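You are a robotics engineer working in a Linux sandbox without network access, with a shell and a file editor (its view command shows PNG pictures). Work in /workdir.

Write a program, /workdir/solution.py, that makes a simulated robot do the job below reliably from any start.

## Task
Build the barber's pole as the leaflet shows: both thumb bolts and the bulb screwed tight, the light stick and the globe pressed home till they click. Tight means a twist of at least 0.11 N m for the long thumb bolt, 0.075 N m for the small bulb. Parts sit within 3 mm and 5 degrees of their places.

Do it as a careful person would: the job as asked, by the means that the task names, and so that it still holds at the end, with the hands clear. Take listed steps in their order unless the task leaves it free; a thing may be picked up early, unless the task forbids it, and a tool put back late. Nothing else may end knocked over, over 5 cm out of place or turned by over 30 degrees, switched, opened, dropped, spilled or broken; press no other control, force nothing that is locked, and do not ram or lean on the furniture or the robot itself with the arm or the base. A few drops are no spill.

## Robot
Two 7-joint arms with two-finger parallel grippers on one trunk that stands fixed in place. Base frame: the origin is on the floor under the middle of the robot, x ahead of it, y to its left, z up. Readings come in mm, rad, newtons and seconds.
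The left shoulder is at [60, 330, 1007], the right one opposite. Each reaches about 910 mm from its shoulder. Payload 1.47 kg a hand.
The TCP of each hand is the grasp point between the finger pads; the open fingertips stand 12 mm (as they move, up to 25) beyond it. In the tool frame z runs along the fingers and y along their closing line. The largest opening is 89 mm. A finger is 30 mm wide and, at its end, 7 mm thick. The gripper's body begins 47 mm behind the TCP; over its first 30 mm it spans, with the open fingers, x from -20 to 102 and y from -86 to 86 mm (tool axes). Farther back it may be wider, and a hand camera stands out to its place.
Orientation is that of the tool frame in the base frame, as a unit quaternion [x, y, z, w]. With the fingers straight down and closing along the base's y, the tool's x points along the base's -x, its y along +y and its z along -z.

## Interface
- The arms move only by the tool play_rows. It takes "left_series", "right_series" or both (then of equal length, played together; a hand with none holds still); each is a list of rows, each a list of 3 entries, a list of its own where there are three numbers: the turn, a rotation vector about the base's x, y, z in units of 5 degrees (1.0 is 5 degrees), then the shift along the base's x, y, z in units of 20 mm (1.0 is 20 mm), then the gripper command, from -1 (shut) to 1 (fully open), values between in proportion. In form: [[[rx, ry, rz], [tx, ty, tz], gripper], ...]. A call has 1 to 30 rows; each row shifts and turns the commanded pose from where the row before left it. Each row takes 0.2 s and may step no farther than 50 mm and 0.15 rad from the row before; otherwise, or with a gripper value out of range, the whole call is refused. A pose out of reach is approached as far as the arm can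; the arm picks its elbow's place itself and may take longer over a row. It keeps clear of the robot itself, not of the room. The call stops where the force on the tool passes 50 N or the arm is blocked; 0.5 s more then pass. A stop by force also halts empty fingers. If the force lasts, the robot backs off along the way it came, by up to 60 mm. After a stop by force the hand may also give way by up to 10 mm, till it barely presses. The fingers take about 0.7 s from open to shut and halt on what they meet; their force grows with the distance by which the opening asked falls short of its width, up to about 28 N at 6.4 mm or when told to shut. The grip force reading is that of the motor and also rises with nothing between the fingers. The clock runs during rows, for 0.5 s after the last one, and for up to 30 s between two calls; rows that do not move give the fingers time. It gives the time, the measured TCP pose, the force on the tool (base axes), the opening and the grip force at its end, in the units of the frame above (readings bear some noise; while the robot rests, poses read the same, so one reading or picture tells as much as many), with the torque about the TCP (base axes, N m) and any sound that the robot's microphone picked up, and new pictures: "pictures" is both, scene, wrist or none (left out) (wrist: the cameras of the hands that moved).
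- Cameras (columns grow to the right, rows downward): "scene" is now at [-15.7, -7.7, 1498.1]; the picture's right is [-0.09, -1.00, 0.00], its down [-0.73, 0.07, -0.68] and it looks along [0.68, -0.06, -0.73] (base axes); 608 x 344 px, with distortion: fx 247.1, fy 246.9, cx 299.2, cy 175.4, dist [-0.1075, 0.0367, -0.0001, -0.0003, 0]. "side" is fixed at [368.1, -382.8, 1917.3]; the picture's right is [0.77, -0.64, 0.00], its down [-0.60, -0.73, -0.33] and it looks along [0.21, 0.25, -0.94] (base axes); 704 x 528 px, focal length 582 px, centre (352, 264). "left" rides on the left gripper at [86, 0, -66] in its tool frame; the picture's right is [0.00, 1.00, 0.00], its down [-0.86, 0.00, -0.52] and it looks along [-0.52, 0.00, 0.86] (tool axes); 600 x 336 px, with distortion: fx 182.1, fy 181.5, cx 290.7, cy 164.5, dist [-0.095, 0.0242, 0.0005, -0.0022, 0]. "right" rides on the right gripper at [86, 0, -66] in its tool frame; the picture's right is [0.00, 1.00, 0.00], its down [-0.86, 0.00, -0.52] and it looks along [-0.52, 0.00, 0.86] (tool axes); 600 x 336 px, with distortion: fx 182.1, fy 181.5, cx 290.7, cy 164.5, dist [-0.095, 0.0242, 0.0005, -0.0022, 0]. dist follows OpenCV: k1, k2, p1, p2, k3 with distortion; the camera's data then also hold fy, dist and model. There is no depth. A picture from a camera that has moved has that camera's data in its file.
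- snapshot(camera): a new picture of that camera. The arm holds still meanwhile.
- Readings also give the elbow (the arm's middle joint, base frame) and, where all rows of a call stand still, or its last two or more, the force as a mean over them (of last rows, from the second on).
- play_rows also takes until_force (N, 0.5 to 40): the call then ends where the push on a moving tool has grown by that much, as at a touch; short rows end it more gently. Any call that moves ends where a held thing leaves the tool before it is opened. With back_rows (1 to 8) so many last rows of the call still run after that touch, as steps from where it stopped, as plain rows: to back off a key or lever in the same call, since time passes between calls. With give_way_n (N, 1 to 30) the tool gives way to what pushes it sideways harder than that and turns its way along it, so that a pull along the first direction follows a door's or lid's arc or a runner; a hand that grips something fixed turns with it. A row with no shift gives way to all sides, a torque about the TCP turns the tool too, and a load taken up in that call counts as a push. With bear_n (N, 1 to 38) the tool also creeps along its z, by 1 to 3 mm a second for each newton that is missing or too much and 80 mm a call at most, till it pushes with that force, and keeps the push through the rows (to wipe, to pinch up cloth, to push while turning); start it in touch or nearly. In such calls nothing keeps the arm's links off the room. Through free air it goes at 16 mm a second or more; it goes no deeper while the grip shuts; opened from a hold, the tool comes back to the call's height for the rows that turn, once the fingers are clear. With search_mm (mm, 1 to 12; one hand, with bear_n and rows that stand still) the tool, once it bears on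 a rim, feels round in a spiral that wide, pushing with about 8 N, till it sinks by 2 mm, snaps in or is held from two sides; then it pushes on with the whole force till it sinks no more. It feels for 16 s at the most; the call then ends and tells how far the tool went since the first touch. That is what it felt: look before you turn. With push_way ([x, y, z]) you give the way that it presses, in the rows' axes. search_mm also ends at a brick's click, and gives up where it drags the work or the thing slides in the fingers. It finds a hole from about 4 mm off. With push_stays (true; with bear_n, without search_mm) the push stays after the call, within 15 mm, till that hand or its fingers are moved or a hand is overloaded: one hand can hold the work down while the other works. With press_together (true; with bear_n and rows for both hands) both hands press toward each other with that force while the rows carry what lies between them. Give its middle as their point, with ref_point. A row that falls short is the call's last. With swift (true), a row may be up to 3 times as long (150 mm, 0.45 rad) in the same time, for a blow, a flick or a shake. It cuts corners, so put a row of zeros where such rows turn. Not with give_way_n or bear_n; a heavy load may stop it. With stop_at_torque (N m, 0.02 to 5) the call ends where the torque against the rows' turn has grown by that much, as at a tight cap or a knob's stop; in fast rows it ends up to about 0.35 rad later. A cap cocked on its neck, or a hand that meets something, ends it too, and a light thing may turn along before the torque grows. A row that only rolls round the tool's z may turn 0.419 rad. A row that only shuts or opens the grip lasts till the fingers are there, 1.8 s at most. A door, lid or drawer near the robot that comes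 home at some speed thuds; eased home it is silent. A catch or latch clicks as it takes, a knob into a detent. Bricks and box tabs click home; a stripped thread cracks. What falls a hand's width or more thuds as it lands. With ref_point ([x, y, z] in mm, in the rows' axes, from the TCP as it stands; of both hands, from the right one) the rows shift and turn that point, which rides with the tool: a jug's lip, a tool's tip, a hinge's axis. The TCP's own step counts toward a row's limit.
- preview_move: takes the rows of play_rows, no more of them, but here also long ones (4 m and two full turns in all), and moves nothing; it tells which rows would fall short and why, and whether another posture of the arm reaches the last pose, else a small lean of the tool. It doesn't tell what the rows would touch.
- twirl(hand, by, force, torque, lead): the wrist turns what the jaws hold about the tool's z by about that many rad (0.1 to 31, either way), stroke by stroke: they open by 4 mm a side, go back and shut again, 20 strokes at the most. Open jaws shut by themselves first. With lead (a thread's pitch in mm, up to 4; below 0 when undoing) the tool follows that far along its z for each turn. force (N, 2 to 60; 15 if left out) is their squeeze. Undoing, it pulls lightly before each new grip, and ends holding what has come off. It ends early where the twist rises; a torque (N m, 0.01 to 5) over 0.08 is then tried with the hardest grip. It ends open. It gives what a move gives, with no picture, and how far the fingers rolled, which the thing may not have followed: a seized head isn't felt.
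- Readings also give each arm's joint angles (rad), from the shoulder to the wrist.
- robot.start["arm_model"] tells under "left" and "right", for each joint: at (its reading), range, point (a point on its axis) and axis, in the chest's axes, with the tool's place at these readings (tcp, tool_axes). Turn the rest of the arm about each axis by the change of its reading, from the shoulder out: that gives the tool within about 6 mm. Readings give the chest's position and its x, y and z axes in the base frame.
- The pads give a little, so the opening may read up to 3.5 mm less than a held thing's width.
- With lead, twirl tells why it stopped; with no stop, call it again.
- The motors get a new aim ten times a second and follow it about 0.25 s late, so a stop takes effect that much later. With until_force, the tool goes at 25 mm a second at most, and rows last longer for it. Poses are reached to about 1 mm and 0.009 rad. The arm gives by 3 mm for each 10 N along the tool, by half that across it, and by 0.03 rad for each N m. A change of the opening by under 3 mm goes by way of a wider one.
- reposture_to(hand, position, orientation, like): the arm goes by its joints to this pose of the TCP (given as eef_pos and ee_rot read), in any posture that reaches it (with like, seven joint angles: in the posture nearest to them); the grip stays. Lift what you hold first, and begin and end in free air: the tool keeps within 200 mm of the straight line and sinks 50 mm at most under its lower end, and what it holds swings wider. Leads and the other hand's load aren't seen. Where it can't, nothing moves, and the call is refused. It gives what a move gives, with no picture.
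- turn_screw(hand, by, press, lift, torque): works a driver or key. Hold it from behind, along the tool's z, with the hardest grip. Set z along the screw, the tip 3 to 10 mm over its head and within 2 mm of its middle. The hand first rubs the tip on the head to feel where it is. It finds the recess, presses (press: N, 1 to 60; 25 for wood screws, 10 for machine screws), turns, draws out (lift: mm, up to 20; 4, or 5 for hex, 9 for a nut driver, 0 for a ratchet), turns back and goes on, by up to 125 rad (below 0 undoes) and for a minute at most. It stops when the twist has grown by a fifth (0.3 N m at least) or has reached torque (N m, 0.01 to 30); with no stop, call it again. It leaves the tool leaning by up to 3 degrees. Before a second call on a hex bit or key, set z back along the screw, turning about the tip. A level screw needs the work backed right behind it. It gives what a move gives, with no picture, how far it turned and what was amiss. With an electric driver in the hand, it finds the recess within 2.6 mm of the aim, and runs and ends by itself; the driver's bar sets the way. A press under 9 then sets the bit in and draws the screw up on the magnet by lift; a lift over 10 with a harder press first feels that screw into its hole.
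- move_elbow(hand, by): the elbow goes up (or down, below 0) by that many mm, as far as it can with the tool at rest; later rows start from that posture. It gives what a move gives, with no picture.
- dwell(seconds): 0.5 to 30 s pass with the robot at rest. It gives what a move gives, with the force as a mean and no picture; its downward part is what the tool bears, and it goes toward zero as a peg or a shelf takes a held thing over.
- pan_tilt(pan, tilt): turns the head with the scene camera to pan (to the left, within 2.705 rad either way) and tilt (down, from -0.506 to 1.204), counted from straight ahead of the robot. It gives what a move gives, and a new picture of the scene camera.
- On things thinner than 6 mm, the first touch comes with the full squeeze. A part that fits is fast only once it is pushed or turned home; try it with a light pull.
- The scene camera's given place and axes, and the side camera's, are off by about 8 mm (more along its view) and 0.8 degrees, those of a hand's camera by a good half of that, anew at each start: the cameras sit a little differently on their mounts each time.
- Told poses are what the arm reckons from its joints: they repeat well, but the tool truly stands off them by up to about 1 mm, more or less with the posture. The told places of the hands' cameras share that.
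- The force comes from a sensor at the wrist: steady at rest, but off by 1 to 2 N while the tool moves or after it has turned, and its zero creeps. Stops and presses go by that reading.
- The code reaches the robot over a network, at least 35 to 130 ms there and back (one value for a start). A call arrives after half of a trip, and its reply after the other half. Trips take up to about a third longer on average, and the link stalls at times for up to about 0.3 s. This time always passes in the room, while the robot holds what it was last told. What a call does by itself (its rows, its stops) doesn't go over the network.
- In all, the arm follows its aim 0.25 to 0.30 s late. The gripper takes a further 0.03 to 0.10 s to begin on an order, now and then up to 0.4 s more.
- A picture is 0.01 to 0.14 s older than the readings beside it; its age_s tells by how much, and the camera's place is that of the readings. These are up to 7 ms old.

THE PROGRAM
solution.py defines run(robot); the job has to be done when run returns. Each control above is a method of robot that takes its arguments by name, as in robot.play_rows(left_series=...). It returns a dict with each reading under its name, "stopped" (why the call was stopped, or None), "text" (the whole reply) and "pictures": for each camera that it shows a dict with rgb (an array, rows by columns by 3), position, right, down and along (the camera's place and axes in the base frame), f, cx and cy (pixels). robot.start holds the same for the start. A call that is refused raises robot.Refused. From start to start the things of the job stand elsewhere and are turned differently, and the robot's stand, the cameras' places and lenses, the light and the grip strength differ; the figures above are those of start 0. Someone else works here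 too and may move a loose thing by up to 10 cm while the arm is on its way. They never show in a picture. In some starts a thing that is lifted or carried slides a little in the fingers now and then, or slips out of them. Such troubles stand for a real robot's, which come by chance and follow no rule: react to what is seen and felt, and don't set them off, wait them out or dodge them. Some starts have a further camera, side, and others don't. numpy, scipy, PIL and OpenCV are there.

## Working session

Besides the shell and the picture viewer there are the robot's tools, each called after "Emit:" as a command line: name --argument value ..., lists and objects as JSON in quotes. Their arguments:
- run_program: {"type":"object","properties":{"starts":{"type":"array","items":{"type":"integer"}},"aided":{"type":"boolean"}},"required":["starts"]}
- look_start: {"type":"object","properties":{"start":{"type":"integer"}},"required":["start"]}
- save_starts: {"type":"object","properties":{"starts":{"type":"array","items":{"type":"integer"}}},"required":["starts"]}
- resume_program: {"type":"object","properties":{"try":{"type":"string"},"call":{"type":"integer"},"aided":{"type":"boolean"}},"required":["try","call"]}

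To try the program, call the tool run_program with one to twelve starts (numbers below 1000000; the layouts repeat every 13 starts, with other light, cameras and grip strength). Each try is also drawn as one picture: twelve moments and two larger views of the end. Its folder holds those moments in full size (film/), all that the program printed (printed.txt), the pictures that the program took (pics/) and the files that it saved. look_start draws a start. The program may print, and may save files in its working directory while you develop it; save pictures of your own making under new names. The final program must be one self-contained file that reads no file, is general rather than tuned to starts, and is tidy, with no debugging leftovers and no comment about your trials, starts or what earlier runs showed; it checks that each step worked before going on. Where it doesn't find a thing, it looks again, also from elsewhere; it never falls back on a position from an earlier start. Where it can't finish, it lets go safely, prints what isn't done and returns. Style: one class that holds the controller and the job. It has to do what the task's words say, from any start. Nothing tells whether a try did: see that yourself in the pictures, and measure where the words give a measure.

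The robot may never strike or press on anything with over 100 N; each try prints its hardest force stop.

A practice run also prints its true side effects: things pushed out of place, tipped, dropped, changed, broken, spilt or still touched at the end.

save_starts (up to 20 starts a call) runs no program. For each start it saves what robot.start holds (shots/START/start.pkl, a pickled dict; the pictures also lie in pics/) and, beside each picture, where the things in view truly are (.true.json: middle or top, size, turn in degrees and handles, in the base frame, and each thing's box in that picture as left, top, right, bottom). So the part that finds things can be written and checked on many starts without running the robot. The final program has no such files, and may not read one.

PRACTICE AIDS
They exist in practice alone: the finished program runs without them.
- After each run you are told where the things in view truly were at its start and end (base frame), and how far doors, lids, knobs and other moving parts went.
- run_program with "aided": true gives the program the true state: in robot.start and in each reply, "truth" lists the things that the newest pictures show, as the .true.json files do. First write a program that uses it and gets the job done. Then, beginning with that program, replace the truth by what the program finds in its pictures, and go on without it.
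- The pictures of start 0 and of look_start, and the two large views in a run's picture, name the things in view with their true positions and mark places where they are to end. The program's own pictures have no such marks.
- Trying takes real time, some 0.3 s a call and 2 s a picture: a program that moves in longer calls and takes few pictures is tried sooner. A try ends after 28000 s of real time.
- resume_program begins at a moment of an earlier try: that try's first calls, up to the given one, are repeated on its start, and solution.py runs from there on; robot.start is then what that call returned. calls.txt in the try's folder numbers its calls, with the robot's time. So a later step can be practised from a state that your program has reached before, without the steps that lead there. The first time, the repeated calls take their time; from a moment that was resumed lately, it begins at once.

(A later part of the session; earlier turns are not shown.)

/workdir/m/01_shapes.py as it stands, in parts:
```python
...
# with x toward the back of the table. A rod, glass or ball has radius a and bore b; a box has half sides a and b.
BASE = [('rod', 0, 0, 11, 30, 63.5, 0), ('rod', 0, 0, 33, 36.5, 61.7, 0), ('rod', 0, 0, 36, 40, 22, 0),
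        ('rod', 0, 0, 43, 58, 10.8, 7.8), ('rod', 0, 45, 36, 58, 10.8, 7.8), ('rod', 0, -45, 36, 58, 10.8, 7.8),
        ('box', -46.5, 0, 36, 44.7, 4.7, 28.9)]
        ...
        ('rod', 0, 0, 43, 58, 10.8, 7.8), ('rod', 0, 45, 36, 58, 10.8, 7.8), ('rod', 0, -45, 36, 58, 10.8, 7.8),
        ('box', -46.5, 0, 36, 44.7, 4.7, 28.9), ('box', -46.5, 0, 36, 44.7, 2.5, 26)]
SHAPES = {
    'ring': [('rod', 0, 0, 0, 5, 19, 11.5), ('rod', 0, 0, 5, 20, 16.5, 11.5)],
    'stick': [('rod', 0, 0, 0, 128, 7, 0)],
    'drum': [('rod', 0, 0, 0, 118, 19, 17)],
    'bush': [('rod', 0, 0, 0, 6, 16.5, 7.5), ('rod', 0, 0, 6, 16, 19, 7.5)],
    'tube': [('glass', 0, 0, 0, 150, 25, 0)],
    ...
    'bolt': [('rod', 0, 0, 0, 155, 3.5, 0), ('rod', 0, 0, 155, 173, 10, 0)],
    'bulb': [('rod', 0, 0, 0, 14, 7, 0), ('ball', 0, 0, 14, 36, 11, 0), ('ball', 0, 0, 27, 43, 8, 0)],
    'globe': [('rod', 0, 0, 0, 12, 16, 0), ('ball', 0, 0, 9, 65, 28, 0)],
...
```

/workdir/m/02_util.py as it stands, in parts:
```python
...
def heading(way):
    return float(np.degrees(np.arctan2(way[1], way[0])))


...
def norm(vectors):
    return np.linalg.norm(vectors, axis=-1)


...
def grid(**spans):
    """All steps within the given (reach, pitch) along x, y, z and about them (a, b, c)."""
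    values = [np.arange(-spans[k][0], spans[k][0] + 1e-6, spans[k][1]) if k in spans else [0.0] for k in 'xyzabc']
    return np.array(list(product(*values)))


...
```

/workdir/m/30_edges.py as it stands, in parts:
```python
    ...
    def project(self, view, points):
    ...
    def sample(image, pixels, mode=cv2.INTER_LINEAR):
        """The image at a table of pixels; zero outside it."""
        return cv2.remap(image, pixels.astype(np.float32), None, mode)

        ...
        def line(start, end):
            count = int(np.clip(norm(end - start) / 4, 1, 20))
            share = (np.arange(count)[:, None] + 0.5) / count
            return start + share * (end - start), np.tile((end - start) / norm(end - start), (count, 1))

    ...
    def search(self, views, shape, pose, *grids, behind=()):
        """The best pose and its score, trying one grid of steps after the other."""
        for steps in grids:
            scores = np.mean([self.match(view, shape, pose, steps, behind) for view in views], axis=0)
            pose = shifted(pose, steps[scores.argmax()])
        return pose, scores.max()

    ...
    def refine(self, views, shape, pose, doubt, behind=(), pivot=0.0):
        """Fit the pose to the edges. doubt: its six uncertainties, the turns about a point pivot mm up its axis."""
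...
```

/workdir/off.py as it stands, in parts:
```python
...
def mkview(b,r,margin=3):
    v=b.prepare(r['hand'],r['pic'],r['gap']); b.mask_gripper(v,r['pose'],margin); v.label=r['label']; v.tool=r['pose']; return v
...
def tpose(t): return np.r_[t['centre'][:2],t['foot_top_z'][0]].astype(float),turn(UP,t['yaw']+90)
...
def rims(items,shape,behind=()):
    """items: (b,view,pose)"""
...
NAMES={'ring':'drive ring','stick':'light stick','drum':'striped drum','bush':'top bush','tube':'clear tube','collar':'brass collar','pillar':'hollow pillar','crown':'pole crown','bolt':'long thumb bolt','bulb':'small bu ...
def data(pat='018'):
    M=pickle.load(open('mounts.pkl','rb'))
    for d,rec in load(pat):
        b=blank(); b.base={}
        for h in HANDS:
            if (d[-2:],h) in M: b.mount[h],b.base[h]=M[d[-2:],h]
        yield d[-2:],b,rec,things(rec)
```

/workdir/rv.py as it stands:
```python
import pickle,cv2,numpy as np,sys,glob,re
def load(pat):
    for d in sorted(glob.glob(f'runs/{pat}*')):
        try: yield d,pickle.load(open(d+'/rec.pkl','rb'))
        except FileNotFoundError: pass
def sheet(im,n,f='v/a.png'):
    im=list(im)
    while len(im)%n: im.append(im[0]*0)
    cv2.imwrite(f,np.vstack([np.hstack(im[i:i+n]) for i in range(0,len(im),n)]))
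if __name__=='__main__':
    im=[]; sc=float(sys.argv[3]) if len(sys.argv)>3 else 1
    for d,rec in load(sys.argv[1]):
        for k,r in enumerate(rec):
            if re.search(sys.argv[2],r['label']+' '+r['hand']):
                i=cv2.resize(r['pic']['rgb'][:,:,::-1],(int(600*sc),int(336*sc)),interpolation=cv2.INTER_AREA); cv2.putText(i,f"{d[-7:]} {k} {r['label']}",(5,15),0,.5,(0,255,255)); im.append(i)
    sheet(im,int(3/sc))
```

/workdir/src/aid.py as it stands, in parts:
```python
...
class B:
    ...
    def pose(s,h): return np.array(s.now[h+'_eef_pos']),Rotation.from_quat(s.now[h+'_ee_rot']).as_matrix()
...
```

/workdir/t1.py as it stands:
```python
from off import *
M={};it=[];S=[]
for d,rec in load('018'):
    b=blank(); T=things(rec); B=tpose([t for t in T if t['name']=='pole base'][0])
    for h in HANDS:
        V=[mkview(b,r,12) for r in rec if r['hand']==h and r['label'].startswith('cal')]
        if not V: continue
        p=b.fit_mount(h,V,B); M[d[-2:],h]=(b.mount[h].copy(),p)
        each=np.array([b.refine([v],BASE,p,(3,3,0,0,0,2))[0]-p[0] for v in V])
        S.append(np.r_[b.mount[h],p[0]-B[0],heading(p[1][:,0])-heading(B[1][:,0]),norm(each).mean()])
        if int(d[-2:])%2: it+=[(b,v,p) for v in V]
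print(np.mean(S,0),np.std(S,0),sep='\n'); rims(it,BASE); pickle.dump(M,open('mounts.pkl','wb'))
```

View /workdir/v/a.png

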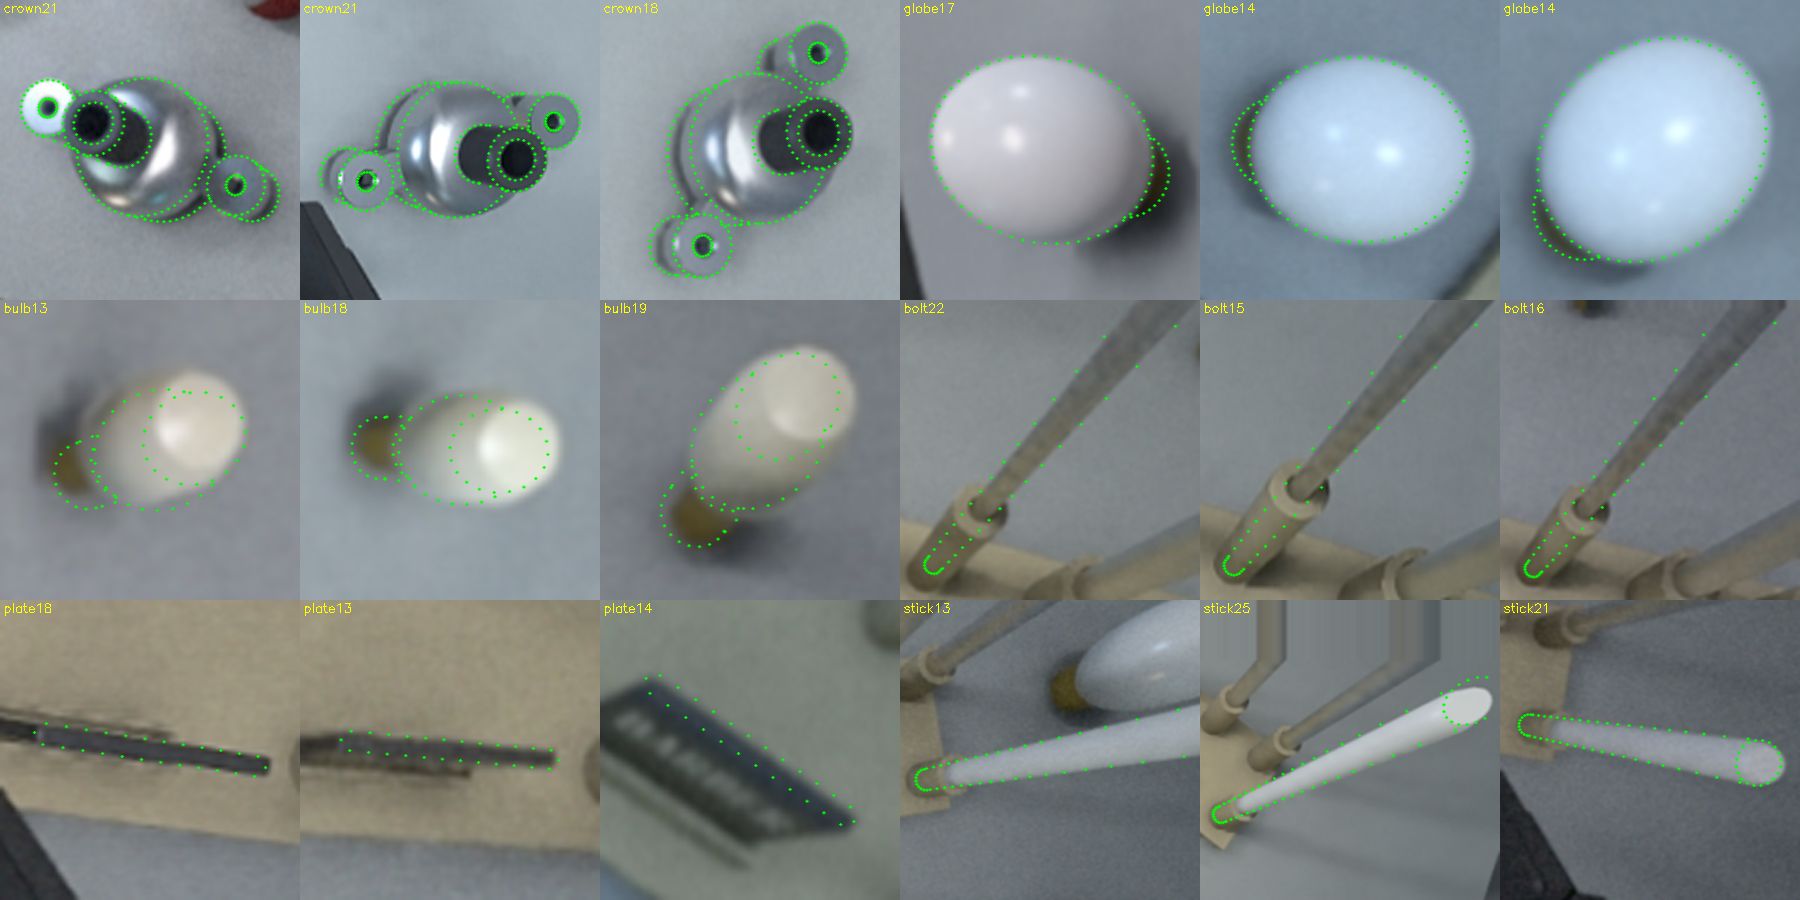

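```bash
cd /workdir && python - <<'E'
import re
s=open('m/01_shapes.py').read()
s=re.sub(r"BASE = \[\('rod', 0, 0, 11.*?28\.9\)\]\n","",s,flags=re.S,count=1)
s=s.replace("('box', -46.5, 0, 36, 44.7, 4.7, 28.9), ('box', -46.5, 0, 36, 44.7, 2.5, 26)","('box', -46.5, 0, 36, 44.3, 4.5, 28.8)")
s=s.replace("('rod', 0, 0, 36, 40, 22, 0)","('rod', 0, 0, 37, 39.5, 22.4, 0)").replace("10.8, 7.8","10.9, 8")
s=s.replace("[('rod', 0, 0, 0, 14, 7, 0), ('ball', 0, 0, 14, 36, 11, 0), ('ball', 0, 0, 27, 43, 8, 0)]","[('rod', 0, 0, 0, 14, 6.5, 0), ('ball', 0, 0, 14, 42, 11, 0), ('rod', 0, 0, 36, 43, 8.3, 0)]")
open('m/01_shapes.py','w').write(s)
E
python t1.py | head -2
cat > t2.py <<'E'
from off import *
IT={n:[] for n in SHAPES}; E={n:[] for n in SHAPES}
for s,b,rec,T in data():
    for h in b.base:
        V=[mkview(b,r,4) for r in rec if r['hand']==h]
        for n in sys.argv[1:] or SHAPES:
            for t in T:
                if t['name']!=NAMES[n] or (s,n)==('18','bulb'): continue
                top=np.r_[t['centre'][:2],t['foot_top_z'][1]]
                W=[v for v in V if norm(v.told[0]-top)<300 and norm((b.project(v,top)-(290,140))*(1,1.6))<190]
                if len(W)<3: continue
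                p=tpose(t); p,_=b.search(W,SHAPES[n],p,grid(x=(3,.5),y=(3,.5))); p=b.refine(W,SHAPES[n],p,(2,2,.01,.5,.5,2) if n in('bolt','pillar','stick','plate') else (2,2,.01,0,0,2))
                IT[n]+=[(b,v,p) for v in W[:5]]; E[n].append(p[0]-tpose(t)[0])
    if s=='19': break
for n in IT:
    if IT[n]: print(n,len(E[n]),np.std(E[n],0)); rims(IT[n],SHAPES[n])
E
python t2.py
```

```text
[-0.74 -0.6   0.79 -0.25  0.11  0.01  0.    0.15  0.04 -0.11 -0.01  0.19]
[2.71 2.13 4.61 0.29 0.28 0.35 0.   0.86 0.95 0.55 0.21 0.07]
ring 5 [1.02 1.37 0.  ]
   ('rod', 0, 0, 0, 5, 19, 11.5) 0 n 588 dr,dz [ 0.55 -0.01] dr 0.56 w 0.92 mad 0.50
   ('rod', 0, 0, 0, 5, 19, 11.5) 1 n 266 dr,dz [ 0.58 -2.55] dr 0.34 w 0.82 mad 0.84
   ('rod', 0, 0, 0, 5, 19, 11.5) 2 n 314 dr,dz [0.52 0.37] dr 0.40 w 0.96 mad 0.40
   ('rod', 0, 0, 5, 20, 16.5, 11.5) 0 n 717 dr,dz [-0.52 -0.4 ] dr -0.54 w 0.97 mad 0.54
   ('rod', 0, 0, 5, 20, 16.5, 11.5) 1 n 501 dr,dz [-0.73  0.43] dr -0.73 w 0.98 mad 0.44
   ('rod', 0, 0, 5, 20, 16.5, 11.5) 2 n 277 dr,dz [-0.47  0.71] dr -0.70 w 0.94 mad 0.42
   ('rod', 0, 0, 5, 20, 16.5, 11.5) 3 n 79 dr,dz [-0.55 -0.  ] dr -0.58 w 0.91 mad 0.82
stick 7 [0.78 1.16 0.  ]
   ('rod', 0, 0, 0, 128, 7, 0) 0 n 630 dr,dz [-0.66  0.29] dr -0.63 w 0.90 mad 0.48
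   ('rod', 0, 0, 0, 128, 7, 0) 1 n 297 dr,dz [-0.16  1.23] dr -0.27 w 0.73 mad 0.58
   ('rod', 0, 0, 0, 128, 7, 0) 2 n 1076 dr,dz [-0.09  0.  ] dr -0.09 w 0.93 mad 0.31
drum 5 [0.57 0.99 0.  ]
   ('rod', 0, 0, 0, 118, 19, 17) 0 n 933 dr,dz [ 0.25 -0.13] dr 0.23 w 0.98 mad 0.35
   ('rod', 0, 0, 0, 118, 19, 17) 1 n 836 dr,dz [-0.52 -0.13] dr -0.52 w 1.00 mad 0.25
   ('rod', 0, 0, 0, 118, 19, 17) 2 n 390 dr,dz [-0.15  0.5 ] dr -0.25 w 0.91 mad 0.47
   ('rod', 0, 0, 0, 118, 19, 17) 3 n 635 dr,dz [-0.24  0.  ] dr -0.24 w 0.93 mad 0.59
bush 2 [0.27 1.01 0.  ]
   ('rod', 0, 0, 0, 6, 16.5, 7.5) 1 n 90 dr,dz [0.58 0.45] dr 0.62 w 0.89 mad 0.61
   ('rod', 0, 0, 0, 6, 16.5, 7.5) 2 n 30 dr,dz [0.2  0.54] dr -0.02 w 0.57 mad 0.64
   ('rod', 0, 0, 6, 16, 19, 7.5) 0 n 366 dr,dz [-0.25 -1.28] dr -0.41 w 0.91 mad 0.39
   ('rod', 0, 0, 6, 16, 19, 7.5) 1 n 160 dr,dz [-0.1  -0.72] dr -0.11 w 0.95 mad 0.31
   ('rod', 0, 0, 6, 16, 19, 7.5) 2 n 139 dr,dz [-0.33 -1.1 ] dr -0.14 w 0.85 mad 0.43
   ('rod', 0, 0, 6, 16, 19, 7.5) 3 n 24 dr,dz [-0.18 -0.  ] dr -0.19 w 0.97 mad 0.16
tube 2 [0.4  0.67 0.  ]
   ('glass', 0, 0, 0, 150, 25, 0) 0 n 420 dr,dz [-0.14 -0.24] dr -0.17 w 0.72 mad 0.65
   ('glass', 0, 0, 0, 150, 25, 0) 1 n 420 dr,dz [-1.37 -0.19] dr -1.40 w 0.95 mad 0.42
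   ('glass', 0, 0, 0, 150, 25, 0) 2 n 200 dr,dz [-0.43  0.  ] dr -0.44 w 0.94 mad 0.30
collar 3 [0.12 0.84 0.  ]
   ('rod', 0, 0, 0, 18, 29.5, 26) 0 n 476 dr,dz [-0.53 -0.74] dr -0.64 w 0.88 mad 0.39
   ('rod', 0, 0, 0, 18, 29.5, 26) 1 n 482 dr,dz [ 0.33 -0.  ] dr 0.33 w 0.92 mad 0.41
   ('rod', 0, 0, 0, 18, 29.5, 26) 2 n 125 dr,dz [-0.35 -0.33] dr -0.28 w 0.96 mad 0.28
   ('rod', 0, 0, 0, 18, 29.5, 26) 3 n 36 dr,dz [-0.34 -0.  ] dr -0.35 w 0.98 mad 0.28
pillar 14 [1.19 1.67 0.  ]
   ('rod', 0, 0, 0, 142, 7, 4) 0 n 1395 dr,dz [-0.33 -0.66] dr -0.35 w 0.93 mad 0.40
   ('rod', 0, 0, 0, 142, 7, 4) 1 n 1397 dr,dz [-0.24 -0.92] dr -0.20 w 0.98 mad 0.47
   ('rod', 0, 0, 0, 142, 7, 4) 2 n 634 dr,dz [-0.19  1.12] dr -0.33 w 0.75 mad 0.77
   ('rod', 0, 0, 0, 142, 7, 4) 3 n 2232 dr,dz [-0.07 -0.  ] dr -0.07 w 0.84 mad 0.45
crown 9 [0.77 1.24 0.  ]
   ('rod', 0, 0, 0, 14, 29, 0) 0 n 1638 dr,dz [-0.24  0.37] dr -0.18 w 0.82 mad 0.57
   ('rod', 0, 0, 0, 14, 29, 0) 1 n 617 dr,dz [-0.33 -2.62] dr 0.64 w 0.83 mad 0.71
   ('rod', 0, 0, 0, 14, 29, 0) 2 n 130 dr,dz [-0.46  0.  ] dr -0.47 w 0.86 mad 0.43
   ('rod', 0, 0, 24, 38, 11.7, 7.5) 0 n 841 dr,dz [ 0.05 -0.17] dr 0.02 w 0.92 mad 0.58
   ('rod', 0, 0, 24, 38, 11.7, 7.5) 1 n 580 dr,dz [-0.64 -0.11] dr -0.65 w 0.92 mad 0.53
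   ('rod', 0, 0, 24, 38, 11.7, 7.5) 2 n 362 dr,dz [-0.14 -0.25] dr -0.08 w 0.93 mad 0.36
   ('rod', 0, 0, 24, 38, 11.7, 7.5) 3 n 139 dr,dz [0.04 0.  ] dr 0.04 w 0.98 mad 0.28
   ('rod', 0, 45, 0, 15, 12, 4) 0 n 870 dr,dz [-0.43 -0.55] dr -0.47 w 0.82 mad 0.45
   ('rod', 0, 45, 0, 15, 12, 4) 1 n 580 dr,dz [-0.06 -0.85] dr -0.04 w 0.97 mad 0.36
   ('rod', 0, 45, 0, 15, 12, 4) 2 n 405 dr,dz [-0.32 -1.7 ] dr 0.17 w 0.82 mad 0.84
   ('rod', 0, 45, 0, 15, 12, 4) 3 n 172 dr,dz [-0.4 -0. ] dr -0.41 w 0.95 mad 0.40
   ('rod', 0, -45, 0, 15, 12, 4) 0 n 818 dr,dz [-0.39 -1.01] dr -0.45 w 0.82 mad 0.56
   ('rod', 0, -45, 0, 15, 12, 4) 1 n 551 dr,dz [-0.01 -1.67] dr -0.00 w 0.98 mad 0.37
   ('rod', 0, -45, 0, 15, 12, 4) 2 n 393 dr,dz [-0.14 -1.68] dr 0.36 w 0.85 mad 0.71
   ('rod', 0, -45, 0, 15, 12, 4) 3 n 159 dr,dz [-0.41  0.  ] dr -0.42 w 0.90 mad 0.38
bolt 15 [2.21 1.68 0.  ]
   ('rod', 0, 0, 0, 155, 3.5, 0) 1 n 758 dr,dz [0.77 0.71] dr 0.68 w 0.64 mad 1.04
   ('rod', 0, 0, 0, 155, 3.5, 0) 2 n 2077 dr,dz [-0.38 -0.  ] dr -0.38 w 0.80 mad 0.67
   ('rod', 0, 0, 155, 173, 10, 0) 0 n 1757 dr,dz [-0.56 -0.63] dr -0.62 w 0.88 mad 0.64
   ('rod', 0, 0, 155, 173, 10, 0) 1 n 840 dr,dz [-0.29  0.72] dr -0.44 w 0.97 mad 0.37
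   ('rod', 0, 0, 155, 173, 10, 0) 2 n 500 dr,dz [-0.2  0. ] dr -0.20 w 0.98 mad 0.32
bulb 4 [2.11 0.65 0.  ]
   ('rod', 0, 0, 0, 14, 6.5, 0) 0 n 73 dr,dz [0.22 0.95] dr -0.32 w 0.92 mad 0.50
   ('rod', 0, 0, 0, 14, 6.5, 0) 1 n 115 dr,dz [-0.7   0.77] dr -0.89 w 0.81 mad 0.67
   ('rod', 0, 0, 0, 14, 6.5, 0) 2 n 46 dr,dz [-0.46  0.  ] dr -0.50 w 0.78 mad 0.53
   ('ball', 0, 0, 14, 42, 11, 0) 0 n 325 dr,dz [-0.11 -0.88] dr -0.03 w 0.80 mad 0.58
   ('rod', 0, 0, 36, 43, 8.3, 0) 0 n 308 dr,dz [-0.08 -1.23] dr -0.06 w 0.83 mad 0.53
   ('rod', 0, 0, 36, 43, 8.3, 0) 1 n 162 dr,dz [-0.02  0.2 ] dr -0.03 w 0.55 mad 1.86
globe 5 [1.55 0.68 0.  ]
   ('rod', 0, 0, 0, 12, 16, 0) 1 n 128 dr,dz [-0.26 -0.2 ] dr -0.19 w 0.94 mad 0.60
   ('ball', 0, 0, 9, 65, 28, 0) 0 n 1038 dr,dz [-0.15 -0.17] dr -0.18 w 0.95 mad 0.22
plate 7 [1.16 1.17 0.  ]
   ('box', 0, 0, 0, 34, 2, 25) 0 n 366 dr,dz [ 0.2  -1.01] dr 0.29 w 0.87 mad 0.55
   ('box', 0, 0, 0, 34, 2, 25) 1 n 29 dr,dz [ 0.26 -0.67] dr 0.11 w 0.98 mad 0.45
   ('box', 0, 0, 0, 34, 2, 25) 2 n 361 dr,dz [-0.09 -0.45] dr -0.15 w 0.96 mad 0.37
   ('box', 0, 0, 0, 34, 2, 25) 3 n 31 dr,dz [ 0.33 -0.55] dr 0.26 w 0.91 mad 0.32
```

```bash
cd /workdir && cat > z4.py <<'E'
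from off import *
def ortho(b,v,pose,z,rx,ry,px):
    gy,gx=np.meshgrid(np.arange(ry,-ry,-px),np.arange(rx,-rx,-px))
    P=pose[0]+np.dstack([gx,gy,0*gx+z])@pose[1].T
    return (255*(b.sample(v.rgb,b.project(v,P),cv2.INTER_CUBIC).clip(0,255)/255)**.75).astype('uint8')[:,:,::-1].copy()
def rackpose(T):
    P=[t for t in T if t['name'] in('hollow pillar','long thumb bolt')]; A=tpose(P[0])[1]
    return np.r_[np.mean([t['centre'][:2] for t in P],0),740]-33*A[:,0],A
if __name__=='__main__':
  im=[]
  for s,b,rec,T in data():
    K=rackpose(T)
    print(s,K[0],round(heading(K[1][:,0])),[((tpose(t)[0]-K[0])@K[1])[:2].round(1).tolist() for n in('stick','plate') for t in T if t['name']==NAMES[n]],{n:[int(x) for x in t['centre'][:2]] for n in ('ring','drum','bush','tube','collar','crown','bulb','globe') for t in T if t['name']==NAMES[n]})
    if s in('18','21'):
        for r in rec:
            if r['label'] in('look name plate','look light stick') or (r['label']=='park' and r['hand']=='right'):
                i=ortho(b,mkview(b,r),K,10,80,120,.4)
                for y in range(-100,101,20): cv2.line(i,(int(300-y/.4),0),(int(300-y/.4),8 if y else 20),(0,255,0))
                for x in range(-60,61,20): cv2.line(i,(0,int(200-x/.4)),(8 if x else 20,int(200-x/.4)),(0,255,0))
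                im.append(i)
  sheet(im,3)
E
python z4.py
```

```text
13 [ 676.35 -326.67  740.  ] 13 [[-30.8, -78.4], [-33.2, 57.6]] {'ring': [808, 61], 'drum': [782, 293], 'bush': [585, 223], 'tube': [571, 105], 'collar': [579, 309], 'crown': [573, -36], 'bulb': [588, -164], 'globe': [743, -527]}
14 [ 696.28 -358.15  740.  ] -16 [[-31.1, -77.4], [-32.6, 58.4]] {'ring': [660, 352], 'drum': [915, 311], 'bush': [579, 66], 'tube': [740, 280], 'collar': [557, 202], 'crown': [693, 168], 'bulb': [620, -183], 'globe': [750, -179]}
15 [ 683.68 -281.05  740.  ] -6 [[-29.6, -78.5], [-32.9, 57.9]] {'ring': [608, 335], 'drum': [700, 300], 'bush': [547, 141], 'tube': [698, 407], 'collar': [542, 233], 'crown': [706, 158], 'bulb': [847, -191], 'globe': [561, -149]}
16 [ 701. -265.  740.] 0 [[-31.0, -78.0], [-33.0, 58.0]] {'ring': [573, 279], 'drum': [569, -5], 'bush': [749, 462], 'tube': [592, 167], 'collar': [675, 323], 'crown': [712, 172], 'bulb': [867, -238], 'globe': [567, -163]}
17 [ 276.59 -534.35  740.  ] -41 [[-30.9, -78.1], [-33.5, 57.5]] {'ring': [781, -158], 'drum': [822, -266], 'bush': [732, -223], 'tube': [636, -227], 'collar': [728, -48], 'crown': [727, -370], 'bulb': [402, -719], 'globe': [499, -309]}
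18 [ 702.25 -280.23  740.  ] 10 [[-30.4, -78.7], [-32.7, 57.8]] {'ring': [649, -129], 'drum': [538, 166], 'bush': [554, 321], 'tube': [807, 436], 'collar': [632, 332], 'crown': [670, 188], 'bulb': [559, -34], 'globe': [862, -90]}
19 [ 614.75 -371.    740.  ] 0 [[-31.8, -78.0], [-32.8, 58.0]] {'ring': [774, 307], 'drum': [701, 81], 'bush': [575, 63], 'tube': [561, 271], 'collar': [700, 178], 'crown': [548, -129], 'bulb': [843, -141], 'globe': [791, -342]}
20 [ 678.55 -306.73  740.  ] 3 [[-31.7, -77.7], [-32.5, 58.5]] {'ring': [712, 343], 'drum': [550, 287], 'bush': [850, 250], 'tube': [590, 110], 'collar': [643, 264], 'crown': [750, 111], 'bulb': [556, -191], 'globe': [873, -317]}
21 [ 658. -290.  740.] 0 [[-31.0, -78.0], [-33.0, 58.0]] {'ring': [579, -52], 'drum': [671, 75], 'bush': [632, 313], 'tube': [789, 328], 'collar': [621, 223], 'crown': [576, 84], 'bulb': [807, -365], 'globe': [548, -191]}
22 [ 702.58 -202.55  740.  ] 4 [[-31.1, -78.5], [-33.6, 58.0]] {'ring': [593, 316], 'drum': [567, 177], 'bush': [578, 90], 'tube': [540, 248], 'collar': [694, 442], 'crown': [717, 204], 'bulb': [876, -269], 'globe': [723, -442]}
23 [ 732.64 -218.    740.  ] -29 [[-31.2, -79.1], [-33.4, 56.9]] {'ring': [586, 307], 'drum': [719, 345], 'bush': [817, -1], 'tube': [590, 396], 'collar': [588, 189], 'crown': [726, 153], 'bulb': [607, -436], 'globe': [589, -332]}
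24 [ 585.69 -257.17  740.  ] -21 [[-30.8, -78.0], [-33.7, 57.9]] {'ring': [707, 243], 'drum': [786, 238], 'bush': [625, 321], 'tube': [678, 455], 'collar': [540, 334], 'crown': [591, 161], 'bulb': [853, -228], 'globe': [549, -60]}
25 [ 691.09 -295.8   740.  ] -25 [[-30.8, -78.6], [-33.8, 58.0]] {'ring': [616, 284], 'drum': [539, 42], 'bush': [634, 219], 'tube': [821, 309], 'collar': [572, 118], 'crown': [727, 112], 'bulb': [580, -68], 'globe': [545, -233]}
```

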